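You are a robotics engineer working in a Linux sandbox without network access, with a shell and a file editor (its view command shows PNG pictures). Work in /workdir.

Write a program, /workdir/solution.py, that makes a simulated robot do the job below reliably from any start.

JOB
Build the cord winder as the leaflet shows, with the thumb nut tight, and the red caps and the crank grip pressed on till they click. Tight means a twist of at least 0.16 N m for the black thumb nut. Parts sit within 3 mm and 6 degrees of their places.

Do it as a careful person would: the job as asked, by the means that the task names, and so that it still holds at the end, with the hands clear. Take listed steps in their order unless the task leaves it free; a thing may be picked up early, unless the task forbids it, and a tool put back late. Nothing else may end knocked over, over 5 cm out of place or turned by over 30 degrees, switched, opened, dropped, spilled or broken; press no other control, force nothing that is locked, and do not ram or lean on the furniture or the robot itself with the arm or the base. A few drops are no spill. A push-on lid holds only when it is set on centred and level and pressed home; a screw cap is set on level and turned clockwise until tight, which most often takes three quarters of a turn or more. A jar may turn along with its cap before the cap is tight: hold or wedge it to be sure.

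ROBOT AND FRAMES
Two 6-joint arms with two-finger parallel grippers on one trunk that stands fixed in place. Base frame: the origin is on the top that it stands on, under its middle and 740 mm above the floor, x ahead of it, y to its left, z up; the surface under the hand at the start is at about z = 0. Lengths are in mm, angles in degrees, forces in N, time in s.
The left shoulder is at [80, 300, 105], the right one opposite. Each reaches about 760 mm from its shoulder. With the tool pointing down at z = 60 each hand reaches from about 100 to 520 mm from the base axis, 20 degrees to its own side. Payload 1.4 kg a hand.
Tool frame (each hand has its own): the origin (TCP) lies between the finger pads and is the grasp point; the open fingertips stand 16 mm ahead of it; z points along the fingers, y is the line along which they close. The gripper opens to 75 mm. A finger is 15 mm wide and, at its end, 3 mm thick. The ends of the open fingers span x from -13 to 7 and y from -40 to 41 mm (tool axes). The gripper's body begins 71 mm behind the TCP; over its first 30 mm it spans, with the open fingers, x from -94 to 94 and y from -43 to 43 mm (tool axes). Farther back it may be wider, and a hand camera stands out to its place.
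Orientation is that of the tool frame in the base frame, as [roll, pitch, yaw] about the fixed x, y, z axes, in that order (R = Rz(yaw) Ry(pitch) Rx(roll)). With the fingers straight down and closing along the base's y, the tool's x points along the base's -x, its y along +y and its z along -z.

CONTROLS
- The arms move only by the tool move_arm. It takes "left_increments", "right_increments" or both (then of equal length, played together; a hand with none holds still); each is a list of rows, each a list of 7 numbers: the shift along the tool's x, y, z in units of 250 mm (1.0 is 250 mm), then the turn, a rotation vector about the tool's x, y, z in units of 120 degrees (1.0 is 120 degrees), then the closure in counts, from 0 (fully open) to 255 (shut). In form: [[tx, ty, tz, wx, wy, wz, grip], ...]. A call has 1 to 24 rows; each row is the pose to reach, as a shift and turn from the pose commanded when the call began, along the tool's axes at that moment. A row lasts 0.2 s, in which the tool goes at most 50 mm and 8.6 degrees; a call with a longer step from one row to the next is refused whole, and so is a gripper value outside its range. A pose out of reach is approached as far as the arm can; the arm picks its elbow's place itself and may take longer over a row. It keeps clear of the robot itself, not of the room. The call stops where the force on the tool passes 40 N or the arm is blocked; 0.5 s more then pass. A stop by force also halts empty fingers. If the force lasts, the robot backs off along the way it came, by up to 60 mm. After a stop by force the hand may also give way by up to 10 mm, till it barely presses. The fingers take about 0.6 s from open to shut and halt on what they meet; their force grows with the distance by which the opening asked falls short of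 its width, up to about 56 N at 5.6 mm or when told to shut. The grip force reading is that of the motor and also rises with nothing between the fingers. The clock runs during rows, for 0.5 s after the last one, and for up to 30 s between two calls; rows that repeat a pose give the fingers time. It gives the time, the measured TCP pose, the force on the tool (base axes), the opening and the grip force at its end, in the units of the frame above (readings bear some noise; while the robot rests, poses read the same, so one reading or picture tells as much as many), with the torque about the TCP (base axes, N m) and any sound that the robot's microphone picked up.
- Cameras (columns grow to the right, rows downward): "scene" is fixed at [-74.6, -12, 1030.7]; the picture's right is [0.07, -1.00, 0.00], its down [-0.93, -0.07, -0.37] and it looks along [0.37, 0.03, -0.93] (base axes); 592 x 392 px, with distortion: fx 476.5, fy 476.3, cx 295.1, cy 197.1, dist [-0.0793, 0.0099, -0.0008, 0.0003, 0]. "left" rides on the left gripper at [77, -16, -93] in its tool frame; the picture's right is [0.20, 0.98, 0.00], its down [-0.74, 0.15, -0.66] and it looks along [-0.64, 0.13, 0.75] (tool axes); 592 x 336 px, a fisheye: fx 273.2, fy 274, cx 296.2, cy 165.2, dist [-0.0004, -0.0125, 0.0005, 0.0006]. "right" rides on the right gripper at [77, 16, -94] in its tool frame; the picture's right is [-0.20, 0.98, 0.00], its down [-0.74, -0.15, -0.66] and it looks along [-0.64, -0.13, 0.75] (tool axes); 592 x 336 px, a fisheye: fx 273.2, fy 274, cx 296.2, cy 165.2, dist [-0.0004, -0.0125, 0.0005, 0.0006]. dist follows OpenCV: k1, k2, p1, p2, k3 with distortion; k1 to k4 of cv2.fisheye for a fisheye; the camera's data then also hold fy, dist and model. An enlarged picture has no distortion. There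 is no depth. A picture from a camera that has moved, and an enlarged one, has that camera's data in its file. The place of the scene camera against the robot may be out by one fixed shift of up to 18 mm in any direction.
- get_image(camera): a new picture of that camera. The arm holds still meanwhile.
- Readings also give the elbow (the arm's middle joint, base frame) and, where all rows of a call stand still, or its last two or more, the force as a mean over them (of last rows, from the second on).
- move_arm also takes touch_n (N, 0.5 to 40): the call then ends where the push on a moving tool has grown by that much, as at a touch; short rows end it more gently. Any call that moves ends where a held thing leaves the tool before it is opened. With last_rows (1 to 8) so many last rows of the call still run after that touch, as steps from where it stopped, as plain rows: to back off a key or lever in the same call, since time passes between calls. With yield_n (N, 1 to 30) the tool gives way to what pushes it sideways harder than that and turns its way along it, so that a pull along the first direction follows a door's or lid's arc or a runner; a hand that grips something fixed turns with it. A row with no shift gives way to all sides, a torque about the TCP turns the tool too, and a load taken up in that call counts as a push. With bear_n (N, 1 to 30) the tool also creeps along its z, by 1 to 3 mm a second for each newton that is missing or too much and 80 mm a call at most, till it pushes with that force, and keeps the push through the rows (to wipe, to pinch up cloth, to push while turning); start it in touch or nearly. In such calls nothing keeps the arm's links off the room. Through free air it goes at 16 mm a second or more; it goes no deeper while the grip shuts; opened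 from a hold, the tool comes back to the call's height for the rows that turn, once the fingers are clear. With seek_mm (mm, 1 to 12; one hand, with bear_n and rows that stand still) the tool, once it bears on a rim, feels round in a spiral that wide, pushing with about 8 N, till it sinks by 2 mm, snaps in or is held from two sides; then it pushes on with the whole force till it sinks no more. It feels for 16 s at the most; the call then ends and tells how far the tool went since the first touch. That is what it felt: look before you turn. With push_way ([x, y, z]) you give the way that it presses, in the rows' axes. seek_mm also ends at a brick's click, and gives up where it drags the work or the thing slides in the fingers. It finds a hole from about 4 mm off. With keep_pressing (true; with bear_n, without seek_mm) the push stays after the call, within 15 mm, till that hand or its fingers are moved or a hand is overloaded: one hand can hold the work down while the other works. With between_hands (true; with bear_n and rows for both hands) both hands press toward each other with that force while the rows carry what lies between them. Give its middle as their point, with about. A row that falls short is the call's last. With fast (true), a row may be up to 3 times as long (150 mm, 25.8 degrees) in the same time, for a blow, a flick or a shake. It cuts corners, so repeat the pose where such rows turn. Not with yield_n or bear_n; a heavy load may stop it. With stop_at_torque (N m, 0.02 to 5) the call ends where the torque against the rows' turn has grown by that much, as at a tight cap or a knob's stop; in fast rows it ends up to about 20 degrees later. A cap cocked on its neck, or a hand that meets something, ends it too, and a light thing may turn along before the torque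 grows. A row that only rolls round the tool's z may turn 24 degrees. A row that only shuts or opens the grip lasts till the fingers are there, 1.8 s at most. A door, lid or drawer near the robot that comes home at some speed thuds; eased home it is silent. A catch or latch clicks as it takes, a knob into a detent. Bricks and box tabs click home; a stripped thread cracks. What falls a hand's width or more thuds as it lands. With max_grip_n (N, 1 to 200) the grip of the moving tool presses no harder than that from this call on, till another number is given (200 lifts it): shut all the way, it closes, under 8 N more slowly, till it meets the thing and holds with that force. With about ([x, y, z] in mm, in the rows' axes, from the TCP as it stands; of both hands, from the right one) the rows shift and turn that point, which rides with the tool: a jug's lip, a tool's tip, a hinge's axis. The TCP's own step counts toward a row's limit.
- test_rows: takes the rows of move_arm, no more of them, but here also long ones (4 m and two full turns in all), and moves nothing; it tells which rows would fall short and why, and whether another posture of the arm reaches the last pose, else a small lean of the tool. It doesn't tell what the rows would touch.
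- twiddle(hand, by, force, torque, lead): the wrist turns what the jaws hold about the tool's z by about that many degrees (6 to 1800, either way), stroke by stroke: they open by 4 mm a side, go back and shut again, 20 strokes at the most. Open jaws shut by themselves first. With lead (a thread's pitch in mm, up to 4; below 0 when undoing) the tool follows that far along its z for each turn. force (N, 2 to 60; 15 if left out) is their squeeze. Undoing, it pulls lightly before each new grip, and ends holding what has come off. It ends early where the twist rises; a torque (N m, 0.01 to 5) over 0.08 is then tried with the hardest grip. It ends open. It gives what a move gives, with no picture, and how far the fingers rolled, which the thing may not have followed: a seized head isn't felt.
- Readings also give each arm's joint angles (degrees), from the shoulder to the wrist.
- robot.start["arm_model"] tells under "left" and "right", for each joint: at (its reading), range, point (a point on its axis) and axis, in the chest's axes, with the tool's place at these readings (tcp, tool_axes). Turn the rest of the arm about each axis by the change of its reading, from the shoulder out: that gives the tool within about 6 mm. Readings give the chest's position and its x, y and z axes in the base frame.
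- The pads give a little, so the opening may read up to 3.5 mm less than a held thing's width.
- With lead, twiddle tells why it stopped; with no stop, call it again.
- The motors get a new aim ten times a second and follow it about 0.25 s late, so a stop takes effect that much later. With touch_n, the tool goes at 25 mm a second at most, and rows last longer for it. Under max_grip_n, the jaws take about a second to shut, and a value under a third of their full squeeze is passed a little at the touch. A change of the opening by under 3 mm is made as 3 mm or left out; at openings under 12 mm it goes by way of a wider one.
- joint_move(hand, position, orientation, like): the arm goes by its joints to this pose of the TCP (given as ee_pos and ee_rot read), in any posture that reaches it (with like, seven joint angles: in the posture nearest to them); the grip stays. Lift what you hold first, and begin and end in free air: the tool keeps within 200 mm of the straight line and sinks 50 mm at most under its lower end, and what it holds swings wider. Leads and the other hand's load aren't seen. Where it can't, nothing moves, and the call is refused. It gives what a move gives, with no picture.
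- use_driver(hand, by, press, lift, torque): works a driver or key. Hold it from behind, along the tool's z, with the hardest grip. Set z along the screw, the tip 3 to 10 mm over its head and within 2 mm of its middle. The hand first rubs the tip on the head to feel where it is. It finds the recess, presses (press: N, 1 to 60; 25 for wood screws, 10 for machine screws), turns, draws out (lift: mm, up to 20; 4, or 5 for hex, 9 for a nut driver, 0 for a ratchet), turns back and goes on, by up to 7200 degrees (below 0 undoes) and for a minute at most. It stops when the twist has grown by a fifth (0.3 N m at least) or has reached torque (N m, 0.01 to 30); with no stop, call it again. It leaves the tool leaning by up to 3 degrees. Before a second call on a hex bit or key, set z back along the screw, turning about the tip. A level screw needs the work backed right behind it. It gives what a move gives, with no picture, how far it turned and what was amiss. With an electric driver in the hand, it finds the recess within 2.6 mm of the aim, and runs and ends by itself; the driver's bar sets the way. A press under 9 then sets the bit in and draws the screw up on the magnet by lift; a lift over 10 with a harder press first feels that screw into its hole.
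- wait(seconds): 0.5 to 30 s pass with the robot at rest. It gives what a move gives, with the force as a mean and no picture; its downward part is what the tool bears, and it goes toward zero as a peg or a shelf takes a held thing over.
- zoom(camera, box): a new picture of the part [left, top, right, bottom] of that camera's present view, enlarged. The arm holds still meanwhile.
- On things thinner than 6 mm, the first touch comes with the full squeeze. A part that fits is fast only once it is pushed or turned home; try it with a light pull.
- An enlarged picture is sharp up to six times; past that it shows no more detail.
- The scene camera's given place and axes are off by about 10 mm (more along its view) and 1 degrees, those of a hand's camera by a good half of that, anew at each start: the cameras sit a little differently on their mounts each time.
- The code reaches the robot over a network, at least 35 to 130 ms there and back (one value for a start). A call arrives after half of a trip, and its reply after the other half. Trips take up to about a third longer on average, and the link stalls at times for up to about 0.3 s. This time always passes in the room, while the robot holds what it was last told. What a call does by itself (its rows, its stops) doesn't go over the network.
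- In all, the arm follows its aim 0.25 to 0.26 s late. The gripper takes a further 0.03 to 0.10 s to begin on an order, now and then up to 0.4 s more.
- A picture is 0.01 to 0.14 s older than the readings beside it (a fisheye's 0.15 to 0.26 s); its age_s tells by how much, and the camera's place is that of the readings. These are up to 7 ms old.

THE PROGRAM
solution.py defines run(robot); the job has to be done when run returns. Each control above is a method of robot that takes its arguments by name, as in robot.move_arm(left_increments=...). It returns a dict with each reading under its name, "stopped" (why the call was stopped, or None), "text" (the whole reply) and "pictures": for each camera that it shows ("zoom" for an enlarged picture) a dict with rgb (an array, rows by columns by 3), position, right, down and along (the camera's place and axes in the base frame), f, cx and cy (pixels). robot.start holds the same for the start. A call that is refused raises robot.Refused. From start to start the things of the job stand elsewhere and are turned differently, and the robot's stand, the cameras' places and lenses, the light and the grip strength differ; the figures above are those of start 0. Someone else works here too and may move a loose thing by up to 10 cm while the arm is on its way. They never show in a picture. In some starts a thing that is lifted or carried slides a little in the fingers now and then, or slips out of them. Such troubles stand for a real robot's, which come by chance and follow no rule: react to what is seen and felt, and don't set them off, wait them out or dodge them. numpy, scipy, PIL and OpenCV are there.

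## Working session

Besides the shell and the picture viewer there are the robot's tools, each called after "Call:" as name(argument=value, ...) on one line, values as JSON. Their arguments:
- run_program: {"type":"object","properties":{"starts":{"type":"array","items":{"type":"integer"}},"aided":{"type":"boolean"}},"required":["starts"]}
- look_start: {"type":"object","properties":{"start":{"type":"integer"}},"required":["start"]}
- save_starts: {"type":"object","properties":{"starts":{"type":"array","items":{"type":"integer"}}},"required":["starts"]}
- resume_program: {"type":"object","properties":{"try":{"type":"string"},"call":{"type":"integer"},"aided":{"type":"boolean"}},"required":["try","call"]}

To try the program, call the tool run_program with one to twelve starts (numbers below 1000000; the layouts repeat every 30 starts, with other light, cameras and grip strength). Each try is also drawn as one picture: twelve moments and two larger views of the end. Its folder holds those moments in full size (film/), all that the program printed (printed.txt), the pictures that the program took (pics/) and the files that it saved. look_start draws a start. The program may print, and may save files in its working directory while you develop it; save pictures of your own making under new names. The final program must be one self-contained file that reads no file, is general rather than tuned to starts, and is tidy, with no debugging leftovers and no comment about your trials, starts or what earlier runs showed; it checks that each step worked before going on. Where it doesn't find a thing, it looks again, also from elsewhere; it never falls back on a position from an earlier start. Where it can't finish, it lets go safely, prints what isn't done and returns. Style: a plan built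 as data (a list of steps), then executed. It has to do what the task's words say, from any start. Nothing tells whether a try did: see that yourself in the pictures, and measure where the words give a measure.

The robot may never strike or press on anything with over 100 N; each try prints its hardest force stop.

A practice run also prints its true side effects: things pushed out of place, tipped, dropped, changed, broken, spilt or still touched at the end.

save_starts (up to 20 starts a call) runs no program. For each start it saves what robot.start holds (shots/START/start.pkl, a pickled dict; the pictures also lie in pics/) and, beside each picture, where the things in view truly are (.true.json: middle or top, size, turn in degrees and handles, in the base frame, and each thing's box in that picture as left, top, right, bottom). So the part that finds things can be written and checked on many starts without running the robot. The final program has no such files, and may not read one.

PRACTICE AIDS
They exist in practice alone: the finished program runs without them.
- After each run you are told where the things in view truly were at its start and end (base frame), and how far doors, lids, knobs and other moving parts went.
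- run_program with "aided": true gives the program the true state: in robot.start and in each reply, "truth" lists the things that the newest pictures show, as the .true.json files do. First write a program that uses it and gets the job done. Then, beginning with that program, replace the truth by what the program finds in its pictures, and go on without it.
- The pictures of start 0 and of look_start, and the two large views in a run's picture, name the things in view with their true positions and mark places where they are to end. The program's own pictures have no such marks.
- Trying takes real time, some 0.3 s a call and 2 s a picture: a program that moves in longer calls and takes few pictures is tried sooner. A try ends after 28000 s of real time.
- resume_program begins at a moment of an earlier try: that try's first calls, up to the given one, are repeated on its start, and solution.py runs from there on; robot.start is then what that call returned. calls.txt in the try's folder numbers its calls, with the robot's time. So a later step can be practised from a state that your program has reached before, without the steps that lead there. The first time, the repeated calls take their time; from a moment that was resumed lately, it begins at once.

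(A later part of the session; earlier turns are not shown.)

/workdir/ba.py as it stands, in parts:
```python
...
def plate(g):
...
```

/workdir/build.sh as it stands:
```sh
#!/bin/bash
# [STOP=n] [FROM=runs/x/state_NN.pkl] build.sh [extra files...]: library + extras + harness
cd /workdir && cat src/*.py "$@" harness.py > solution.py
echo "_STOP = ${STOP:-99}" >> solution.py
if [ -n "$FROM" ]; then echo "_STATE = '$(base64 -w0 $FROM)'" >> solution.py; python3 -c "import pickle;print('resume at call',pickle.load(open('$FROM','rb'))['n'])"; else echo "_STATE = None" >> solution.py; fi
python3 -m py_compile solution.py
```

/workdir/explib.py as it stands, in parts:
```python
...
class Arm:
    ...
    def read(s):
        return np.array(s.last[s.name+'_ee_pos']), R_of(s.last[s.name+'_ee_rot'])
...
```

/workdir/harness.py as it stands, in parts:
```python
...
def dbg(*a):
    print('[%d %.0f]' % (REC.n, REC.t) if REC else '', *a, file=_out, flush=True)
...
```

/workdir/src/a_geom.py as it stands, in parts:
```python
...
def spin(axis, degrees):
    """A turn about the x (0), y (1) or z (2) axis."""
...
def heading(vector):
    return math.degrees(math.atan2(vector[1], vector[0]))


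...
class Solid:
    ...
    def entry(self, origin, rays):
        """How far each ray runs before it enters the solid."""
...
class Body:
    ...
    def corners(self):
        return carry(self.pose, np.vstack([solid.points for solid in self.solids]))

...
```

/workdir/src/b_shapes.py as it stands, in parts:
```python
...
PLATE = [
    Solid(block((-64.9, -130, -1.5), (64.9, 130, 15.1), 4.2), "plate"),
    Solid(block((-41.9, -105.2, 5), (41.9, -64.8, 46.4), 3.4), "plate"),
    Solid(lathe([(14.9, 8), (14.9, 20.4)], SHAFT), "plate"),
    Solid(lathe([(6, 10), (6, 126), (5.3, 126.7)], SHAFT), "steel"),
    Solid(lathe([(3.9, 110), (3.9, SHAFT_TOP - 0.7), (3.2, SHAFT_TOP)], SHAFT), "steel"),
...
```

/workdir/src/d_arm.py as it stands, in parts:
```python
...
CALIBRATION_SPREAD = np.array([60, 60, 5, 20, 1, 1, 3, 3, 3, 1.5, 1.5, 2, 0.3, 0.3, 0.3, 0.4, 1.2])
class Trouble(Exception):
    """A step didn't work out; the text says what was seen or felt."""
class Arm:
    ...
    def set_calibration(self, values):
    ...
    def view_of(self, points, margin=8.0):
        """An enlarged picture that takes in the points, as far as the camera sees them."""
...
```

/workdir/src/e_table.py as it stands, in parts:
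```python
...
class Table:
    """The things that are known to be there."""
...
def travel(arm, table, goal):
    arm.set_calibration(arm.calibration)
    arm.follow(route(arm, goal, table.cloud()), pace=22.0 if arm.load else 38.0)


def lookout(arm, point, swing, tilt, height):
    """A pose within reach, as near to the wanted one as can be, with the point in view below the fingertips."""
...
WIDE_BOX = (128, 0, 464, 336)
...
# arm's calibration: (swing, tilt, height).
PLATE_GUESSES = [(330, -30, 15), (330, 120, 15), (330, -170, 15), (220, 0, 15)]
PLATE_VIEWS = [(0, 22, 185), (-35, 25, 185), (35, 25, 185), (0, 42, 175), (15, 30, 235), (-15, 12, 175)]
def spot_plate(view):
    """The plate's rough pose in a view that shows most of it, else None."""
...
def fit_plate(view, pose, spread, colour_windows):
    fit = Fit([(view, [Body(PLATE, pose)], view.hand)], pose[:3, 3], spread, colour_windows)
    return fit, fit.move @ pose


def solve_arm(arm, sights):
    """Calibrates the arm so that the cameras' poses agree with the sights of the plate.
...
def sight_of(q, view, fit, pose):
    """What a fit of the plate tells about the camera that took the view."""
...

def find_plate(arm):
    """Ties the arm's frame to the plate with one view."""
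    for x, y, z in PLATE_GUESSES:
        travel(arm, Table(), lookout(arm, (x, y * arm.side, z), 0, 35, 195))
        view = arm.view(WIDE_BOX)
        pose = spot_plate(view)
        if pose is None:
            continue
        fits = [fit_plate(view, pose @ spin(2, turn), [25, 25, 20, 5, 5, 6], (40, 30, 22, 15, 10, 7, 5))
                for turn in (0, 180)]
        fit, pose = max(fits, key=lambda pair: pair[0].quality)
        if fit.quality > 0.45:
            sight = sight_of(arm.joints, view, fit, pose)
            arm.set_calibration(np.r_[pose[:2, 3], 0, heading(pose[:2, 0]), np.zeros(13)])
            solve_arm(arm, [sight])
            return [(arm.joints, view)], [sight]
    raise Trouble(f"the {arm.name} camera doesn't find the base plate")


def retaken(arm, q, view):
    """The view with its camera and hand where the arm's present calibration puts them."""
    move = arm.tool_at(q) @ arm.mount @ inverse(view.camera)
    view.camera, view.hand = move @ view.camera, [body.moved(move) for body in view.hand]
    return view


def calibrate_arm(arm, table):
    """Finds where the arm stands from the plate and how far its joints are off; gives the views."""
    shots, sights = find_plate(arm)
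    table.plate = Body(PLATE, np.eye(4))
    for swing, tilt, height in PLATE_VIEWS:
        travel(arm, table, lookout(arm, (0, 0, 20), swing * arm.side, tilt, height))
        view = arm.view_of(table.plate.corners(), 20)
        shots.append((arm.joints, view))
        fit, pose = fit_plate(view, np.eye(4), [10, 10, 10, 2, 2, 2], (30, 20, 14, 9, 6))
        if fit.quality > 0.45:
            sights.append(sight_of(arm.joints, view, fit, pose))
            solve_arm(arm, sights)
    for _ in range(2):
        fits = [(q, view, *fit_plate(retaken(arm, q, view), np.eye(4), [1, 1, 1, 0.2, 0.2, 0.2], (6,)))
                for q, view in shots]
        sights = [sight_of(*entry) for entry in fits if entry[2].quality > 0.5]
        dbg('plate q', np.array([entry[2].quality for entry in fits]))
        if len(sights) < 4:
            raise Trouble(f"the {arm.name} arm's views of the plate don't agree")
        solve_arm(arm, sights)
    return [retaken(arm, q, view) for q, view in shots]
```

```bash
cd /workdir && python3 - <<'EOF'
p='src/e_table.py'; s=open(p).read()
a=s.index('def find_plate(arm):'); b=s.index('def retaken(')
s=s[:a]+'''def find_plate(arm, swing):
    """Ties the arm's frame to the plate by a view that leaves no doubt about which way round it lies."""
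    arm.set_calibration(np.zeros(len(CALIBRATION_SPREAD)))
    for x, y in PLATE_GUESSES:
        place = x, y * arm.side
        for more in (0, 15, -15):
            travel(arm, Table(), lookout(arm, (*place, 15), (swing + more) * arm.side, 35, 195))
            view = arm.view(WIDE_BOX)
            pose = spot_plate(view)
            if pose is None:
                break
            fits = [fit_plate(view, pose @ spin(2, turn), [25, 25, 20, 5, 5, 6], (40, 30, 22, 15, 10, 7, 5))
                    for turn in (0, 180)]
            (rival, _), (fit, pose) = sorted(fits, key=lambda pair: pair[0].quality)
            dbg('find plate', arm.name, '%.2f %.2f' % (fit.quality, rival.quality), pose[:3, 3])
            if fit.quality > max(0.5, rival.quality + 0.15):
                sight = sight_of(arm.joints, view, fit, pose)
                arm.set_calibration(np.r_[pose[:2, 3], 0, heading(pose[:2, 0]), np.zeros(13)])
                solve_arm(arm, [sight])
                return [(arm.joints, view)], [sight]
            place = pose[:2, 3]
    raise Trouble(f"the {arm.name} camera doesn't find the base plate")


'''+s[b:]
a=s.index('def calibrate_arm(arm, table):')
s=s[:a]+'''def view_plate(arm, table, shots, sights):
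    """Adds views of the plate from several sides to the shots, and calibrates the arm as it goes."""
    for swing, tilt, height in PLATE_VIEWS:
        travel(arm, table, lookout(arm, (0, 0, 20), swing * arm.side, tilt, height))
        view = arm.view_of(table.plate.corners(), 20)
        shots.append((arm.joints, view))
        fit, pose = fit_plate(view, np.eye(4), [10, 10, 10, 2, 2, 2], (30, 20, 14, 9, 6))
        if fit.quality > 0.45:
            sights.append(sight_of(arm.joints, view, fit, pose))
            solve_arm(arm, sights)
    return shots


def reconcile(arm, shots):
    """Calibrates the arm on all the shots together; tells whether enough of them agree."""
    fits = [(q, view, *fit_plate(retaken(arm, q, view), np.eye(4), [1, 1, 1, 0.2, 0.2, 0.2], (6,)))
            for q, view in shots]
    sights = [sight_of(*entry) for entry in fits if entry[2].quality > 0.55]
    dbg('plate q', np.array([entry[2].quality for entry in fits]))
    if len(sights) >= 4:
        solve_arm(arm, sights)
    return len(sights) >= 4


def calibrate_arm(arm, table):
    """Finds where the arm stands from the plate and how far its joints are off; gives the views."""
    table.plate = Body(PLATE, np.eye(4))
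    for swing in (0, 20, -20):
        shots = view_plate(arm, table, *find_plate(arm, swing))
        if all(reconcile(arm, shots) for _ in range(2)):
            return [retaken(arm, q, view) for q, view in shots]
    raise Trouble(f"the {arm.name} arm's views of the plate don't agree")
'''
s=s.replace("PLATE_GUESSES = [(330, -30, 15), (330, 120, 15), (330, -170, 15), (220, 0, 15)]","PLATE_GUESSES = [(330, -30), (330, 120), (330, -170), (220, 0)]")
open(p,'w').write(s)
EOF
grep -h "plate q" runs/02[679]_*/out.txt | sed 's/.*\[\(0.*\)\]/\1/' | awk '{n=0; for(i=1;i<=NF;i++) if($i>0.55) n++; m=9; for(i=1;i<=NF;i++) if($i<m) m=$i; print n, m}' | sort | uniq -c | sort -k2,2n -k3,3n | head -20; cat src/g_grasp.py
```

```text
      1 0 0.41
      3 6 0.54
      1 6 0.55
      1 7 0.56
      1 7 0.6
      2 7 0.62
      1 7 0.64
      1 7 0.65
      1 7 0.66
      3 7 0.67
      1 7 0.68
      4 7 0.69
      3 7 0.7
      3 7 0.71
      5 7 0.72
      8 7 0.73
      7 7 0.74
      5 7 0.75
      5 7 0.76
      9 7 0.77


# ------------------------------------------------------------------ choosing a grasp

PINCH, FINGERTIP = 11.0, 16.0
HOVER, ABOVE, GAP = 50.0, 22.0, 6.0
PICK_PLAY, RELEASE_PLAY = 13.0, 8.0
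# The hand's tilt and its swing from the arm's own direction that are liked best at each new attempt.
MANNERS = [(20, 0), (27, 20), (20, -20), (14, 0), (27, -30), (20, 30), (20, 0)]
TILTS, BACKWARD_TILTS = (7, 14, 20, 27, 34, 41), (0, -7, -14, -21)


class Step:
    """One thing to be done with a part at a post, which stands at a place on the plate or on a carrier.

    gates: the heights at which the part may catch on its way down, the first being the post's end,
    each with how well the part has to be centred there; seat: the height of its foot at the end.
    """

    def __init__(self, name, action, kind, carrier, at, gates, seat):
        self.name, self.action, self.kind, self.carrier = name, action, kind, carrier
        self.at, self.gates, self.top, self.seat = at, gates, gates[0][0], seat

    def pose(self, table, height):
        """The pose of the part with its foot at this height on the post."""
        return (table.fitted(self.carrier)[0].pose if self.carrier else np.eye(4)) @ shift(*self.at, height)


def grasp_pose(foot, kind, bearing, tilt):
    """The tool as it holds an upright part whose foot is at the given point."""
    corner = (FINGERTIP - PINCH) * math.cos(math.radians(tilt)) + 6 * abs(math.sin(math.radians(tilt)))
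    return hand_pose(foot + UP * (kind.tips + corner), bearing, tilt) @ shift(z=-PINCH)


def ease(arm, tools, opening, cloud):
    """How comfortably the hand takes these poses: 0 with room to spare, -99 not at all."""
    joints = [arm.joints_for(tool) for tool in tools]
    room, reaches = min(map(joint_room, joints)), [arm.reach_to(tool[:3, 3]) for tool in tools]
    if room < 1.5 or min(reaches) < 120:
        return -99.0
    cloud = cloud[cloud[:, 2] > min(lowest_point(arm, q, opening) for q in joints) - 1]
    free = min(clearance(arm, q, opening, cloud) for q in joints)
    if free < 1.5 or not arm.unfolded(joints):
        return -99.0
    return 1.5 * min(free - 8, 0) + 0.5 * min(room - 6, 0) + 0.06 * min(500 - max(reaches), 0)


def sight_room(camera, point, cloud):
    """How far the line of sight to the point passes from the things that rise above it."""
    cloud = cloud[(cloud[:, 2] > point[2] + 2) & (np.linalg.norm(cloud - point, axis=1) < 150)] - point
    way = unit(camera - point)
    return np.linalg.norm(cloud - np.outer(np.maximum(cloud @ way, 0), way), axis=1).min(initial=FAR)


def best_bearing(liked, rate, bearings=None):
    """The best rating and its bearing; the farther from the liked one, the worse."""
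    best = (-99.0, liked)
    for bearing in sorted(liked + np.arange(-100, 101, 10) if bearings is None else bearings,
                          key=lambda bearing: abs(wrap(bearing - liked))):
        cost = (wrap(bearing - liked) / 45) ** 2
        if -cost > best[0]:
            best = max(best, (rate(bearing) - cost, bearing))
    return best


def lowest_hold(step):
    """The height down to which the hand can take the part before the post's end meets its palm."""
    return max(step.seat, step.top - step.kind.tips - 66)


def wanted_yaw(table, kind):
    """The turn of a disc in its place: the crank toward the robot, the holes over the pegs."""
    return wrap(heading(table.fitted(ORANGE)[0].pose[:2, 0]), 60) if kind is YELLOW else 0.0


class Grasp:
    """How one arm takes a part and, for a step, brings it to its post: a tilt, and a bearing at each end."""

    def __init__(self, arm, table, part, step, tilt, swing):
        self.arm, self.part, self.tilt, self.cloud = arm, part, tilt, table.cloud([part])
        self.rating, self.pick_bearing = best_bearing(arm.bearing_to(part.middle) + swing, self.rate_pick)
        if step and self.rating > -99:
            turn = wanted_yaw(table, part.kind) - heading(part.pose[:2, 0])
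            bearings = self.pick_bearing + turn + np.arange(0, 360, 60) if part.kind.marks else None
            rating, self.place_bearing = best_bearing(
                arm.bearing_to(step.pose(table, 0)[:3, 3]) + swing,
                lambda bearing: self.rate_place(table, step, bearing, turn), bearings)
            self.rating += rating

    def rate_pick(self, bearing):
        tool = grasp_pose(self.part.pose[:3, 3], self.part.kind, bearing, self.tilt)
        tools = [tool @ shift(z=-back) for back in (0, HOVER / 2, HOVER)] + [shift(z=30) @ tool]
        return ease(self.arm, tools, self.part.kind.width + PICK_PLAY, self.cloud)

    def rate_place(self, table, step, bearing, turn):
        tools = [grasp_pose(step.pose(table, height)[:3, 3], step.kind, bearing, self.tilt)
                 for height in (lowest_hold(step), step.top + ABOVE)]
        room = sight_room((tools[1] @ self.arm.mount)[:3, 3], step.pose(table, step.top)[:3, 3], self.cloud)
        askew = step.kind is YELLOW and abs(wrap(bearing - self.pick_bearing - turn)) > 1
        return ease(self.arm, tools, step.kind.width + RELEASE_PLAY, self.cloud) + 0.2 * min(room - 25, 0) - 1.2 * askew


def choose_grasp(arms, table, parts, step, attempt):
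    """The easiest way to take one of the parts, for the step or just to set it aside; None if there is none."""
    options = sorted(((arm, part) for part in parts for arm in arms),
                     key=lambda option: option[0].reach_to(option[1].middle))
    (liked, swing), best = MANNERS[attempt], None
    for arm, part in options:
        for tilt in sorted(TILTS if step else TILTS + BACKWARD_TILTS, key=lambda tilt: abs(tilt - liked - 2)):
            grasp = Grasp(arm, table, part, step, tilt, swing)
            grasp.rating -= ((tilt - liked) / 12) ** 2
            if best is None or grasp.rating > best.rating:
                best = grasp
            if best.rating > -2.5:
                return best
    return best if best and best.rating > -45 else None
```

```bash
cd /workdir && sed -n 1,310p src/h_work.py
```

```text
# ------------------------------------------------------------------ taking a part and putting it down

# How far from the shaft a part has to stand for a hand to get at it once the reel is there.
REEL_SPACE = 130.0


def padded(body, margin):
    corners = body.corners()
    return np.vstack([corners + way * margin for way in np.vstack([np.eye(3), -np.eye(3)])])


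def fine_fit(view, part, others, spread, reach, axes=np.eye(4)):
    """The fit of a part that is known to within reach; its colour helps if that is far."""
    others = view.near(part, others + view.hand)
    windows = narrowing(reach * view.scale(part.corners()).max())
    by_colour = windows if reach > 1.5 and part.kind.colour not in ("white", "black") else []
    return Fit([(view, [part], others)], part.middle, spread, by_colour,
               windows[len(by_colour):] + [5, 4, 3, 2.5, 2, 2], axes, SLACK)


def along_sight(camera, point, rise):
    """The shift, along the camera's line of sight, that raises the point by so much."""
    ray = point - camera[:3, 3]
    return shift(*(ray * rise / ray[2]))


def locate(view, table, part, reach):
    """The pose of a loose part as the view shows it; the part is given up as lost if it doesn't."""
    others = table.bodies([part])
    found = fit_resting(view, part, others, reach)
    rough = along_sight(view.camera, found.middle, part.pose[2, 3] - found.pose[2, 3]) @ found.pose
    best = 0.42, rough if found.merit > FAIR_MERIT else None
    for guess, doubt in ((found, 1), (part, 3), (part, 1.5)):
        fit = fine_fit(view, guess, others, [3, 3, 0.7, 0.3, 0.3, 3 if part.kind.marks else 0.01], doubt)
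        if fit.quality > best[0] + 0.03:
            best = fit.quality, fit.move @ guess.pose
        if best[0] > 0.62:
            break
    dbg('sight', part.kind.name, best[1] is not None and (best[1] - part.pose)[:3, 3], 'merit %.2f q %.2f' % (found.merit, best[0]))
    if best[1] is None:
        table.lose(part)
        raise Trouble(f"the {part.kind.name} isn't where it was")
    return best[1]


def sight_loose(view, table, part, reach):
    """Brings a loose part's pose up to date; gives its foot as the arm sees it."""
    pose = locate(view, table, part, reach)
    moved = np.linalg.norm(pose[:2, 3] - part.pose[:2, 3])
    part.pose = shift(*pose[:2, 3], part.pose[2, 3]) @ spin(2, heading(pose[:2, 0]))
    if moved > 10:
        raise Trouble(f"the {part.kind.name} has been moved")
    return pose[:3, 3]


def check_neighbours(view, table, part):
    """Makes sure that the loose parts which the view shows around this one are still there."""
    for other in table.parts:
        near = np.linalg.norm(other.middle - part.middle) < 130 and other is not part
        if near and not other.fitted and view.clarity(other, table.bodies([other])) > 1.4:
            locate(view, table, other, 12)


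def centred(pose):
    """The nearest pose in the hand that the two flat pads allow: the axis midway between them."""
    turn = aligning(pose[:3, 2], unit(pose[:3, 2] * [1, 0, 1]))
    return motion(np.r_[0, -pose[1, 3], 0, turn], pose[:3, 3]) @ pose


# How far a held part may be from where it is thought to be, along and about axes of which y crosses
# the pads and z is the part's own: in a fresh hold, at a later look, and after a slide.
FRESH_HOLD = [0.8, 0.2, 1.2, 0.2, 0.5, 1]
SAME_HOLD = [0.05, 0.05, 1, 0.03, 0.03, 1]
SLID_HOLD = [4, 0.3, 6, 0.4, 10, 1]


def sight_held(arm, table, view, spread=SAME_HOLD):
    """Brings the pose of the part in the hand up to date."""
    load, tool, others = arm.load, arm.tool, table.bodies()
    if not arm.grips(load.kind):
        raise Trouble(f"the {load.kind.name} is no longer in the {arm.name} hand")
    start = tool @ (centred(load.pose) if spread is FRESH_HOLD else load.pose)
    axes = motion(np.r_[0, 0, 0, aligning(-tool[:3, 2], start[:3, 2])], np.zeros(3)) @ tool
    guesses = [(start, spread, reach) for reach in (0.5, 1.5, 3)]
    guesses += [(tool @ centred(inverse(tool) @ shift(z=-drop) @ start), SLID_HOLD, 4) for drop in (0, 4, 8, 13)]
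    best = -1.0, start
    for pose, doubt, reach in guesses:
        part = Part(load.kind, turned_to_marks(view, load.kind, pose, view.hand) if load.kind.marks else pose)
        fit = fine_fit(view, part, others, doubt, reach, axes)
        if fit.quality > best[0] + (0.15 if doubt is SLID_HOLD else 0.03):
            best = fit.quality, fit.move @ part.pose
            dbg('   slid?', 'q %.2f' % fit.quality) if doubt is SLID_HOLD else None
        if best[0] > 0.7:
            break
    dbg('held', 'q %.2f' % best[0], 'change', _step(inverse(tool) @ best[1] @ inverse(load.pose), load.pose[:3, 3]), 'at', (inverse(tool) @ best[1])[:3, 3], 'lean %.1f' % lean(best[1]), 'w', arm.opening)
    if best[0] < 0.3:
        raise Trouble(f"the {load.kind.name} can't be made out in the {arm.name} hand")
    load.pose = inverse(tool) @ best[1]


def pick(grasp, table):
    arm, part, kind = grasp.arm, grasp.part, grasp.part.kind

    def tool_for(foot, back):
        return grasp_pose(foot, kind, grasp.pick_bearing, grasp.tilt) @ shift(z=-back)

    travel(arm, table, tool_for(part.pose[:3, 3], HOVER))
    arm.set_opening(kind.width + PICK_PLAY, max_grip_n=200)
    view = arm.view(WIDE_BOX)
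    foot = sight_loose(view, table, part, 20)
    check_neighbours(view, table, part)
    arm.line(tool_for(foot, 16))
    foot = sight_loose(arm.view_of(padded(part, 5)), table, part, 5)
    arm.settle(tool_for(foot, 0), 1.8, 3)
    arm.set_opening(0)
    dbg('closed', arm.opening, arm.tool[:3, 3] - tool_for(foot, 0)[:3, 3])
    if not arm.grips(kind):
        arm.set_opening(kind.width + PICK_PLAY)
        table.lose(part)
        raise Trouble(f"the {arm.name} hand didn't get hold of the {kind.name}")
    table.parts.remove(part)
    arm.load = Part(kind, inverse(arm.tool) @ shift(z=foot[2] - part.pose[2, 3]) @ part.pose)
    arm.line(shift(z=25) @ arm.tool, free=False)
    sight_held(arm, table, arm.view_of(padded(arm.load.moved(arm.tool), 6)), FRESH_HOLD)


def upright_tool(load, foot, bearing):
    """The tool, facing along the bearing, with which the load is upright with its foot at that point."""
    tool = hand_pose((0, 0, 0), bearing, 0)
    held = tool @ load.pose
    return motion(np.r_[foot - held[:3, 3], aligning(held[:3, 2], UP)], held[:3, 3]) @ tool


def put_down(arm, table):
    """Stands the part in the hand on a free place of the table."""
    load, cloud = arm.load, table.cloud()
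    opening = load.kind.width + PICK_PLAY
    places = np.array([(x, y, 0.0) for x in range(-100, 200, 15) for y in range(-310, 390, 15)
                       if math.dist((x, y), SHAFT) > REEL_SPACE + 15])
    room = cKDTree(cloud[:, :2]).query(places[:, :2])[0] - load.kind.radius
    merits = np.minimum(room, 60) - 0.2 * np.abs(np.linalg.norm(places[:, :2] - arm.foot, axis=1) - 330)
    for foot in places[np.argsort(-merits)][:40]:
        rating, bearing = best_bearing(arm.bearing_to(foot), lambda bearing: ease(
            arm, [upright_tool(load, foot + UP * z, bearing) for z in (0, 30)], opening, cloud))
        if rating > -8:
            break
    else:
        raise Trouble(f"there is no free place for the {load.kind.name}")
    travel(arm, table, upright_tool(load, foot + UP * 25, bearing))
    arm.line(upright_tool(load, foot - UP * 3, bearing), pace=4, free=False)
    arm.relax()
    pose, arm.load = arm.tool @ load.pose, None
    dbg('put down', load.kind.name, pose[:3, 3], 'lean %.1f' % lean(pose))
    table.parts.append(Part(load.kind, shift(*pose[:2, 3]) @ spin(2, heading(pose[:2, 0]))))
    arm.set_opening(opening)
    arm.line(shift(z=15) @ arm.tool @ shift(z=-20))


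def set_aside(arms, table, parts, attempt):
    """Moves one of the parts to a place where it is easy to take."""
    grasp = choose_grasp(arms, table, parts, None, attempt)
    if not grasp:
        raise Trouble(f"no hand can take the {parts[0].kind.name}")
    dbg('ASIDE', grasp.part.kind.name, grasp.arm.name, grasp.part.pose[:2, 3], 'tilt', grasp.tilt, 'rating %.1f' % grasp.rating)
    make_room(arms, table, grasp.arm)
    pick(grasp, table)
    put_down(grasp.arm, table)


def from_shaft(part):
    return math.dist(part.pose[:2, 3], SHAFT)


def candidates(table, step):
    """The parts to choose from: one that hangs on the post already, else one that crowds the shaft, else all."""
    parts = table.loose(step.kind)
    if not parts:
        raise Trouble(f"no {step.kind.name} is to be found")
    hanging = [part for part in parts if math.dist(part.pose[:2, 3], step.pose(table, 0)[:2, 3]) < 5]
    return hanging or [part for part in parts if from_shaft(part) < REEL_SPACE] or parts


# ------------------------------------------------------------------ putting a part on its post

def rough_turn(view, reel, others):
    """By how many degrees the reel has turned, going by where its colours lie in the view."""
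    corners = view.project(np.vstack([part.corners() for part in reel]))
    low, high = np.maximum(corners.min(0), 0), np.minimum(corners.max(0), view.size)
    pitch = 1.4 * view.scale(reel[-1].middle)
    pixels = np.stack(np.meshgrid(*[np.arange(a, b, pitch) for a, b in zip(low, high)]), -1).reshape(-1, 2)
    before = view.cast(others, pixels)[0]
    levels = {part.kind.colour: sample(view.colour(part.kind.colour), pixels) for part in reel}
    rest = 1 - np.max(list(levels.values()), axis=0)
    table = np.array([levels.get(solid.colour, rest) for part in reel for solid in part.solids] + [rest])

    def agreement(turn):
        reach, owner = view.cast([part.moved(about_shaft(turn)) for part in reel], pixels)
        return table[np.where(reach < before, owner, -1), np.arange(len(pixels))].sum() - 0.4 * abs(turn)

    rough = max(range(-28, 29, 4), key=agreement)
    return max(range(rough - 2, rough + 3), key=agreement)


# How far the winder may be from where the arm takes it to be: at a first look and at a later one.
FIRST_LOOK = [2, 2, 1, 0.4, 0.4, 0.4]
LATER_LOOK = [0.5, 0.5, 0.15, 0.15, 0.15, 0.15]
SEATED = 2.5


def sight_fixture(arm, table, step, view, reach):
    """Ties the arm's frame to the winder, where the view shows it well, and notes how the reel is turned."""
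    reel, end = table.reel(), step.pose(table, step.top)[:3, 3]
    windows = narrowing(reach * view.scale(end))
    rounds = windows, windows[-2:] + [5, 4, 3, 2.5, 2, 2]
    frame = [table.plate] + [part for part in table.parts if part.fitted and part not in reel]
    pieces = [Body([solid], part.pose) for part in reel for solid in part.solids]
    still = [piece for piece in pieces if np.linalg.norm(piece.corners().mean(0)[:2] - SHAFT) < 5]

    def others(but):
        return view.hand + ([arm.load.moved(arm.tool)] if arm.load else []) + table.bodies(but + [table.leaflet])

    fit = Fit([(view, frame + still, others(frame + reel) + [piece for piece in pieces if piece not in still])],
              end, FIRST_LOOK if reach > 2 else LATER_LOOK, *rounds, slack=SLACK)
    dbg('fixture', 'q %.2f n %d' % (fit.quality, fit.count), _step(fit.move, end))
    if fit.quality < 0.4 or fit.count < 40:
        return
    arm.correct(inverse(fit.move), view)
    if reel:
        rough = rough_turn(view, reel, others(reel))
        table.turn_reel(rough)
        axis, play = np.r_[SHAFT, end[2]], 0.4 if step.carrier else 0.01
        fit = Fit([(view, reel, others(reel))], axis, [play, play, play / 4, play, play, 1.5], *rounds, slack=SLACK)
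        turn = math.degrees(step_of(fit.move, axis)[5])
        dbg('   reel q %.2f' % fit.quality, _step(fit.move, axis), 'rough', rough)
        table.turn_reel(turn)
        arm.correct(about_shaft(turn) @ inverse(fit.move), view)


def height_on_post(view, table, step, part):
    """The height at which the view shows the part on its post; None if it doesn't."""
    on_post = inverse(step.pose(table, 0)) @ part.pose
    best = 0.35, None
    for height in [on_post[2, 3], *np.arange(step.seat, step.top + 2, 4)]:
        guess = Part(part.kind, step.pose(table, height) @ spin(2, heading(on_post[:2, 0])))
        fit = fine_fit(view, guess, table.bodies([part]), [0.5, 0.5, 3, 1, 1, 2], 2.5)
        if fit.quality > best[0] + 0.03:
            best = fit.quality, height + step_of(fit.move, guess.middle)[2]
        if best[0] > 0.65:
            break
    dbg('SEATED', step.name, 'q %.2f' % best[0], None if best[1] is None else '%+.1f' % (best[1] - step.seat))
    return best[1]


def sight_on_post(arm, table, step, part):
    """Finds at what height the part is on its post, looking again from elsewhere unless it is as low as
    expected. It is given up as lost if no look shows it there."""
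    expected, heights = part.pose[2, 3] - step.pose(table, 0)[2, 3], []
    for swing in (None, 25, -25):
        if swing:
            travel(arm, table, lookout(arm, part.middle, swing, 25, 215))
        on_post = inverse(step.pose(table, 0)) @ part.pose
        view = arm.view(WIDE_BOX) if swing else arm.view_of(padded(part, 25))
        sight_fixture(arm, table, step, view, 3 if swing else 2)
        part.pose = step.pose(table, 0) @ on_post
        height = height_on_post(view, table, step, part)
        if height is not None:
            heights.append(height)
            part.pose = shift(z=height - on_post[2, 3]) @ part.pose
            if height < expected + SEATED:
                return height
    if not heights:
        table.lose(part)
        raise Trouble(f"the {part.kind.name} isn't on its post")
    return heights[-1]


class Fitting:
    """Takes a part and brings it onto its post."""

    def __init__(self, arms, table, step, attempt):
        grasp = choose_grasp(arms, table, candidates(table, step), step, attempt)
        if not grasp:
            set_aside(arms, table, candidates(table, step), attempt)
            raise Trouble(f"the {step.kind.name} had to be moved to get a good hold of it")
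        dbg('STEP', step.name, grasp.arm.name, grasp.part.pose[:2, 3], 'tilt', grasp.tilt, 'bearings %.0f %.0f' % (grasp.pick_bearing, wrap(grasp.place_bearing)), 'rating %.1f' % grasp.rating)
        self.arm, self.bearing, self.table, self.step = grasp.arm, grasp.place_bearing, table, step
        make_room(arms, table, self.arm)
        pick(grasp, table)
        travel(self.arm, table, self.tool_for(step.top + ABOVE))
        view = self.arm.view(WIDE_BOX)
        sight_held(self.arm, table, view)
        sight_fixture(self.arm, table, step, view, 3)
        self.arm.heard = ""

    @property
    def foot(self):
        return carry(self.arm.tool, self.arm.load.pose[:3, 3])

    @property
    def height(self):
        return self.foot[2] - self.step.pose(self.table, 0)[2, 3]

    @property
    def clicked(self):
        return "snap" in self.arm.heard or "click" in self.arm.heard

    def tool_for(self, height):
        """The tool, near the planned bearing, with which the part is upright at this height."""
```

```bash
cd /workdir && sed -n 311,600p src/h_work.py
```

```text
        load, foot = self.arm.load, self.step.pose(self.table, height)[:3, 3]
        tool = upright_tool(load, foot, self.bearing)
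        if not load.kind.marks:
            return tool
        askew = wrap(heading((tool @ load.pose)[:2, 0]) - wanted_yaw(self.table, load.kind), 60)
        return upright_tool(load, foot, self.bearing - askew)

    def look(self):
        arm, end = self.arm, self.step.pose(self.table, self.step.top)
        below = carry(end, [(x, y, -45) for x, y in around(25)])
        view = arm.view_of(np.vstack([padded(arm.load.moved(arm.tool), 4), below]))
        sight_held(arm, self.table, view)
        sight_fixture(arm, self.table, self.step, view, 1.5)

    def centre(self, gate, aside, within):
        """Nudges the wrist till a turn of the shoulder alone would take the part's foot through the gate."""
        for tries_left in range(6, -1, -1):
            self.look()
            target = self.step.pose(self.table, gate)[:3, 3] + carry(spin(2, self.bearing), (*aside, 0))
            slopes = self.arm.slopes(self.foot)[:, [1, 3, 4]]
            turns = np.linalg.solve(slopes, target - self.foot)
            misses = (np.abs(turns) * np.linalg.norm(slopes, axis=0))[1:]
            dbg('miss', misses * np.sign(turns[1:]), 'gap %.1f' % (self.height - gate))
            if np.linalg.norm(misses) < within + 0.05 * (6 - tries_left) or not tries_left:
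                return
            if misses.max() > 4 or self.height < gate + 1.5:
                self.arm.line(self.tool_for(gate + GAP + max(gate + 1.5 - self.height, 0)), pace=5, free=False)
            else:
                self.arm.nudge(np.r_[0, 0, 0, turns[1:] * (misses > 0.6 * within), 0])

    def plunge(self, gate):
        """Lowers the part at the gate, pushing harder if it seems to be part way in; tells whether it is through."""
        through = gate - min(5.5, 0.7 * (gate - self.step.seat))
        for depth, below in ((self.height - gate + 9, np.inf), (4, np.inf), (8, gate - 1)):
            if through <= self.height < below:
                self.arm.plunge(self.foot, depth)
                dbg('PLUNGE', self.step.name, gate, self.foot - self.step.pose(self.table, gate)[:3, 3], 'F', self.arm.reply[self.arm.name + '_force'], 'BLOCKED' * int(self.height > through))
        return self.height < through

    def rest_on(self, gate):
        """A part that rests on a gate is at its height; what the looks missed lies along the line of sight."""
        arm, error = self.arm, self.height - gate
        move = along_sight(arm.tool @ arm.mount, self.foot, np.clip(error, -1, 0.3) - error)
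        dbg('RESTS', move[:3, 3])
        arm.load.pose = inverse(arm.tool) @ move @ arm.tool @ arm.load.pose

    def pass_gate(self, gate, within):
        """Takes the part through a height where it may catch; tries again, a little aside, if it does."""
        for aside in ((0, 0), (0, 0), (0, 0), (1.5, 0), (-1.5, 0), (0, 1.5), (0, -1.5), (3, 0), (-3, 0)):
            self.arm.line(self.tool_for(gate + GAP), pace=6, free=gate == self.step.top)
            self.centre(gate, within * np.array(aside), within)
            if self.plunge(gate):
                return
            self.rest_on(gate)
        raise Trouble(f"the {self.step.kind.name} doesn't go onto its post")

    def lower(self, height):
        """Takes the part down to the height, with a light push if it lags."""
        for beyond in (1, 6, 12):
            self.arm.line(self.tool_for(height - beyond), pace=4, free=False)
            dbg('lowered to seat%+.1f: %+.1f' % (height - beyond - self.step.seat, self.height - self.step.seat), (self.foot - self.step.pose(self.table, 0)[:3, 3])[:2], 'F', self.arm.reply[self.arm.name + '_force'], 'w', self.arm.opening)
            if self.height < height + SEATED:
                return True
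        return False

    def thread_on(self):
        """Takes the part through its gates and as far down as it goes."""
        for gate, within in self.step.gates:
            self.pass_gate(gate, within)
        if not self.lower(lowest_hold(self.step)):
            self.look()
            if self.height > self.step.top - 3:
                raise Trouble(f"the {self.step.kind.name} sits on the end of its post")

    def press(self):
        """Pushes the part straight down, harder and harder, till it clicks."""
        start = self.foot
        for force in range(8, 33, 4):
            if self.clicked:
                return
            self.arm.push(self.foot, np.r_[0.4 * (start - self.foot)[:2], -force])
            dbg('pressed', force, '%+.1f' % (self.height - self.step.seat), (self.foot - start)[:2], 'F', self.arm.reply[self.arm.name + '_force'], 'lean %.1f' % lean(self.arm.tool @ self.arm.load.pose))

    def let_go(self):
        """Opens the hand and lifts it; gives the part, which should now be on its seat."""
        arm, step, table = self.arm, self.step, self.table
        arm.relax()
        held, above = arm.tool @ arm.load.pose, self.tool_for(step.top + ABOVE)
        if step.carrier:
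            dragged = wrap(heading(held[:2, 3] - SHAFT) - heading(step.pose(table, 0)[:2, 3] - SHAFT))
            table.turn_reel(dragged if abs(dragged) > 2.5 else 0)
        yaw = wrap(heading(held[:2, 0]), 60 if step.kind is ORANGE else 360)
        part = Part(step.kind, shift(*step.pose(table, step.seat)[:3, 3]) @ spin(2, yaw))
        arm.load = None
        table.parts.append(part)
        arm.set_opening(step.kind.width + RELEASE_PLAY)
        arm.line(shift(z=above[2, 3] - arm.tool[2, 3]) @ arm.tool)
        return part


def put_on(arms, table, step, attempt, pressed=False):
    """Puts a part on its post and makes sure that it sits on its seat."""
    fitting = Fitting(arms, table, step, attempt)
    try:
        fitting.thread_on()
        if pressed:
            fitting.press()
    except Trouble:
        if fitting.arm.grips(step.kind):
            raise
    part = fitting.let_go()
    above = sight_on_post(fitting.arm, table, step, part) - step.seat
    if above > SEATED:
        raise Trouble(f"the {step.kind.name} hangs {above:.0f} mm above its seat")
    if pressed and not fitting.clicked:
        raise Trouble(f"the {step.kind.name} hasn't clicked")
    part.pose = shift(z=-above) @ part.pose
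    part.steps.append(step)


def clear_and_put_on(arms, table, step, attempt):
    """First moves the small parts that would be hard to get at beside the reel."""
    for part in [part for part in table.parts if not part.fitted and not part.kind.marks]:
        if from_shaft(part) < REEL_SPACE:
            set_aside(arms, table, [part], attempt)
    put_on(arms, table, step, attempt)


def click_on(arms, table, step, attempt):
    put_on(arms, table, step, attempt, pressed=True)


# ------------------------------------------------------------------ turning the nut

PITCH = 1.25
NUT_OPENING = NUT.width + RELEASE_PLAY + 2
RUNNING_GRIP, RUNNING_TORQUE, TIGHT_TORQUE = 14.0, 0.15, 0.28


class Spanner:
    """Turns the nut about the shaft in strokes of one hand."""

    def __init__(self, arm, table, nut):
        self.arm, self.nut, self.own = arm, nut, arm.bearing_to(nut.middle)
        cloud = table.cloud([nut])

        def stroke_for(tilt):
            self.tilt = tilt
            ends = [next((swing for swing in np.arange(7, 80, 7.0)
                          if ease(arm, [self.tool_for(way * swing)], NUT_OPENING, cloud) < -8), 84) - 7
                    for way in (1, -1)]
            return np.arange(ends[0], -ends[1] - 1, -7.0)

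        self.stroke = stroke_for(max((20, 27, 15, 34), key=lambda tilt: len(stroke_for(tilt))))
        dbg('stroke', self.tilt, self.stroke[0], self.stroke[-1])

    def tool_for(self, swing):
        return grasp_pose(self.nut.pose[:3, 3], NUT, self.own + swing, self.tilt)

    @property
    def swing(self):
        return wrap(heading(-self.arm.tool[:2, 0]) - self.own)

    def turn(self, swings, squeeze, torque):
        """One stroke from a new grip; tells how far it went and whether the twist rose by the torque."""
        arm = self.arm
        back = np.linspace(self.swing, swings[0], int(abs(self.swing - swings[0]) / 7) + 2)[1:]
        arm.follow([arm.joints_for(self.tool_for(swing)) for swing in back], 45)
        arm.set_opening(0, max_grip_n=squeeze)
        try:
            if not arm.grips(NUT):
                raise Trouble("the hand doesn't get hold of the thumb nut")
            way = [arm.joints_for(shift(z=-2) @ self.tool_for(swing)) for swing in swings[1:]]
            stopped = not arm.follow(way, 45, free=False, stop_at_torque=torque)
            went = swings[0] - self.swing
            dbg('turned by %.0f' % went, stopped, arm.reply[arm.name + '_torque'], arm.opening)
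            arm.relax()
        finally:
            arm.set_opening(NUT_OPENING)
        return went, stopped

    def run_down(self, seat):
        """Turns the nut clockwise till a hard grip can't turn it on; tells whether it came to that."""
        for _ in range(int(3000 / np.ptp(self.stroke))):
            went, stopped = self.turn(self.stroke, RUNNING_GRIP, RUNNING_TORQUE)
            self.nut.pose[2, 3] = max(seat, self.nut.pose[2, 3] - PITCH * went / 360)
            while stopped:
                went, stopped = self.turn(np.arange(21, -22, -2.0), 200, TIGHT_TORQUE)
                if stopped and went < 9:
                    return True
        return False


def tighten(arms, table, step, attempt):
    """Screws the nut down and makes sure that it is tight on its seat."""
    nut = table.fitted(NUT)[0]
    arm = min(arms, key=lambda arm: np.linalg.norm(arm.tool[:3, 3] - nut.middle))
    spanner = Spanner(arm, table, nut)
    make_room(arms, table, arm)
    travel(arm, table, shift(z=30) @ spanner.tool_for(0))
    arm.set_opening(NUT_OPENING)
    start = sight_on_post(arm, table, step, nut)
    arm.line(shift(z=30) @ spanner.tool_for(0))
    arm.line(spanner.tool_for(0))
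    tight = spanner.run_down(step.seat)
    arm.line(shift(z=30) @ arm.tool)
    arm.line(shift(z=30) @ spanner.tool_for(0))
    height = sight_on_post(arm, table, step, nut)
    if not tight and height > max(start - 1, step.seat + 6):
        nut.steps.clear()
        raise Trouble("the thumb nut doesn't take the thread")
    if not tight or height > step.seat + SEATED:
        raise Trouble("the thumb nut isn't tight on its seat")
    nut.steps.append(step)


# ------------------------------------------------------------------ the plan

PIN_GATES = [(PIN_TOP, 0.7)]
SHAFT_GATES = [(SHAFT_TOP, 1.5), (126.7, 1.3)]
PEG_GATES = [(100.4, 3.0)]
THREAD_GATES = [(SHAFT_TOP, 0.7)]
PLAN = [
    *[Step(f"grey roller {n}", put_on, ROLLER, None, at, PIN_GATES, 46.4) for n, at in enumerate(PINS, 1)],
    *[Step(f"red cap {n}", click_on, CAP, None, at, PIN_GATES, 76.9) for n, at in enumerate(PINS, 1)],
    Step("lower white ring", put_on, RING, None, SHAFT, SHAFT_GATES, 20.4),
    Step("orange disc", clear_and_put_on, ORANGE, None, SHAFT, SHAFT_GATES, 30.4),
    *[Step(f"blue peg {n}", put_on, PEG, ORANGE, at, [(STUD_TOP, 0.8)], 8.0)
      for n, at in enumerate(sorted(STUDS, key=lambda at: at[1] - at[0]), 1)],
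    Step("yellow disc", put_on, YELLOW, None, SHAFT, SHAFT_GATES + PEG_GATES, 88.4),
    Step("upper white ring", put_on, RING, None, SHAFT, SHAFT_GATES, 116.4),
    Step("thumb nut on the shaft", put_on, NUT, None, SHAFT, THREAD_GATES, 134.3),
    Step("thumb nut tight", tighten, NUT, None, SHAFT, THREAD_GATES, 126.7),
    Step("green crank grip", click_on, GRIP, YELLOW, CRANK, [(CRANK_TOP, 0.7)], 8.5),
]


def undone(table):
    return [step for step in PLAN if not any(step in part.steps for part in table.parts)]


def empty_hands(arms, table):
    """Puts down what the hands still hold, and notes where they lost what they don't."""
    for arm in arms:
        if arm.load and arm.grips(arm.load.kind):
            arm.relax()
            put_down(arm, table)
        elif arm.load:
            dbg('LOST', arm.load.kind.name, arm.tool[:3, 3], arm.robot.get_image(camera="scene") and '')
            arm.load = None
            table.hints.append(arm.tool[:3, 3] * [1, 1, 0])


def execute(arms, table, mishaps):
    """Does the plan's steps in their order; one that fails is tried again, up to a point."""
    attempts = dict.fromkeys(PLAN, 0)
    while undone(table) and max(attempts.values()) < len(MANNERS):
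        step = undone(table)[0]
        dbg(_save(arms, table, PLAN.index(step)))
        try:
            empty_hands(arms, table)
            find_missing(arms, table)
            step.action(arms, table, step, attempts[step])
        except mishaps as trouble:
            dbg('TROUBLE', trouble, '' if isinstance(trouble, Trouble) else _tb.format_exc())
            print(f"{step.name}: {trouble}")
            attempts[step] += 1


def stand_clear(arms, table, mishaps):
    for arm in arms:
        try:
            empty_hands([arm], table)
            park(arm, table)
        except mishaps as trouble:
            print(f"The {arm.name} hand can't stand clear: {trouble}")


def run(robot):
    arms, table = [Arm(robot, name) for name in SIDES], Table()
    mishaps = (Trouble, robot.Refused, ValueError)
    try:
        survey(arms, table)
    except mishaps as trouble:
        print(f"Nothing is built: {trouble}")
        return
    execute(arms, table, mishaps)
    stand_clear(arms, table, mishaps)
    left = [step.name for step in undone(table)]
    print("Not done: " + ", ".join(left) if left else "The cord winder is built.")
```

```bash
cd /workdir && grep -H -E "LOST|TROUBLE|STOPPED.*(left the|leaves)" runs/02[3-9]_*/out.txt | cut -c1-200 | head -60; grep -c "slid?" runs/02[679]_*/out.txt | tr '\n' ' '
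```

```text
runs/024_start0/out.txt:[568 831] TROUBLE the green crank grip doesn't click
runs/024_start1/out.txt:[191 221] TROUBLE the orange disc isn't where it was
runs/024_start1/out.txt:[376 441] TROUBLE the left camera doesn't show the winder where it should be
runs/024_start2/out.txt:[201 236] TROUBLE the right camera doesn't show the winder where it should be
runs/024_start3/out.txt:[587 898] TROUBLE the green crank grip doesn't click
runs/024_start5/out.txt:[349 444] TROUBLE no hand can take a yellow disc to its place
runs/024_start5/out.txt:[353 444] TROUBLE no hand can take a yellow disc to its place
runs/024_start5/out.txt:[357 444] TROUBLE no hand can take a yellow disc to its place
runs/024_start5/out.txt:[361 444] TROUBLE no hand can take a yellow disc to its place
runs/024_start5/out.txt:[365 444] TROUBLE no hand can take a yellow disc to its place
runs/024_start6/out.txt:[337 396] TROUBLE the blue peg 5 sticks on its post
runs/024_start7/out.txt:[184 224] TROUBLE the left camera doesn't show the winder where it should be
runs/024_start8/out.txt:[334 405] TROUBLE the blue peg 4 doesn't go onto its post
runs/024_start9/out.txt:[184 226] TROUBLE the orange disc isn't where it was
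runs/024_start9/out.txt:[356 450] TROUBLE the left camera doesn't show the winder where it should be
runs/024_start9/out.txt:[356 450] TROUBLE no hand can take a blue peg to its place
runs/024_start9/out.txt:[356 450] TROUBLE no hand can take a blue peg to its place
runs/024_start9/out.txt:[356 450] TROUBLE no hand can take a blue peg to its place
runs/024_start9/out.txt:[356 450] TROUBLE no hand can take a blue peg to its place
runs/025_start1/out.txt:[108 127] TROUBLE a red cap isn't where it was 
runs/025_start2/out.txt:[564 869] TROUBLE the green crank grip can't be made out in the right hand 
runs/025_start5/out.txt:[315 420] TROUBLE the blue peg doesn't go onto its post 
runs/025_start5/out.txt:[471 630] TROUBLE the yellow disc hangs 5 mm above its seat 
runs/025_start5/out.txt:[509 681] TROUBLE the yellow disc hangs 8 mm above its seat 
runs/025_start5/out.txt:[539 721] TROUBLE the yellow disc hangs 12 mm above its seat 
runs/025_start5/out.txt:[572 764] TROUBLE the yellow disc hangs 9 mm above its seat 
runs/025_start5/out.txt:[603 804] TROUBLE the yellow disc hangs 13 mm above its seat 
runs/025_start5/out.txt:[631 844] TROUBLE the yellow disc hangs 11 mm above its seat 
runs/025_start5/out.txt:[660 882] TROUBLE the yellow disc hangs 8 mm above its seat 
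runs/025_start6/out.txt:[198 235] TROUBLE the white ring hangs 6 mm above its seat 
runs/025_start6/out.txt:[198 235] TROUBLE no hand can take a white ring to its place 
runs/025_start6/out.txt:[198 235] TROUBLE no hand can take a white ring to its place 
runs/025_start6/out.txt:[198 235] TROUBLE no hand can take a white ring to its place 
runs/025_start6/out.txt:[198 235] TROUBLE no hand can take a white ring to its place 
runs/025_start6/out.txt:[198 235] TROUBLE no hand can take a white ring to its place 
runs/025_start6/out.txt:[198 235] TROUBLE no hand can take a white ring to its place 
runs/025_start7/out.txt:[82 98] TROUBLE a grey roller isn't where it was 
runs/025_start7/out.txt:[407 523] TROUBLE no hand can take a white ring to its place 
runs/025_start7/out.txt:[407 523] TROUBLE no hand can take a white ring to its place 
runs/025_start7/out.txt:[407 523] TROUBLE no hand can take a white ring to its place 
runs/025_start7/out.txt:[407 523] TROUBLE no hand can take a white ring to its place 
runs/025_start7/out.txt:[407 523] TROUBLE no hand can take a white ring to its place 
runs/025_start7/out.txt:[407 523] TROUBLE no hand can take a white ring to its place 
runs/025_start7/out.txt:[407 523] TROUBLE no hand can take a white ring to its place 
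runs/025_start9/out.txt:[294 341] TROUBLE the white ring doesn't go onto its post 
runs/025_start9/out.txt:[312 368] TROUBLE the left hand didn't get hold of the white ring 
runs/026_start30/out.txt:[396 513] TROUBLE the yellow disc hangs 12 mm above its seat 
runs/026_start31/out.txt:[366 485] TROUBLE the right arm can't reach there 
runs/026_start31/out.txt:[483 647] TROUBLE the black thumb nut hangs 3 mm above its seat 
runs/026_start32/out.txt:[194 232] TROUBLE the white ring hangs 7 mm above its seat 
runs/026_start32/out.txt:[211 271] TROUBLE a white ring had to be moved to get a good hold of it 
runs/026_start33/out.txt:[162 202] TROUBLE a white ring isn't where it was 
runs/026_start33/out.txt:[224 285] TROUBLE a orange disc isn't where it was 
runs/026_start33/out.txt:[439 573] STOPPED stopped in row 5 (right hand): the held thing left the tool; the commanded pose is now the measured one 0.0  [ -72.16 -253.97   52.76] 
runs/026_start33/out.txt:[439 573] TROUBLE the right arm was stopped: stopped in row 5 (right hand): the held thing left the tool; the commanded pose is now the measured one 
runs/026_start33/out.txt:[440 573] LOST yellow disc [ -72.16 -253.97   52.76] 
runs/026_start34/out.txt:[279 319] TROUBLE the white ring doesn't go onto its post 
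runs/026_start34/out.txt:[452 545] TROUBLE the blue peg hangs 3 mm above its seat 
runs/026_start37/out.txt:[126 158] TROUBLE a red cap isn't where it was 
runs/027_start10/out.txt:[480 694] TROUBLE the black thumb nut doesn't go onto its post 
runs/026_start30/out.txt:0 runs/026_start31/out.txt:0 runs/026_start32/out.txt:0 runs/026_start33/out.txt:0 runs/026_start34/out.txt:0 runs/026_start35/out.txt:0 runs/026_start37/out.txt:0 runs/026_start38/out.txt:0 runs/027_start10/out.txt:3 runs/027_start11/out.txt:0 runs/027_start12/out.txt:2 runs/027_start13/out.txt:0 runs/027_start14/out.txt:2 runs/027_start15/out.txt:4 runs/027_start16/out.txt:0 runs/027_start17/out.txt:3 runs/027_start18/out.txt:0 runs/027_start19/out.txt:5 runs/029_start40/out.txt:0 runs/029_start41/out.txt:1 runs/029_start42/out.txt:0 runs/029_start43/out.txt:0 runs/029_start45/out.txt:1 runs/029_start47/out.txt:0 runs/029_start48/out.txt:0 runs/029_start49/out.txt:3 runs/029_start64/out.txt:1 
```

```bash
cd /workdir && ./build.sh && cp -r src old/src_v6 && echo built
```

```text
built
```

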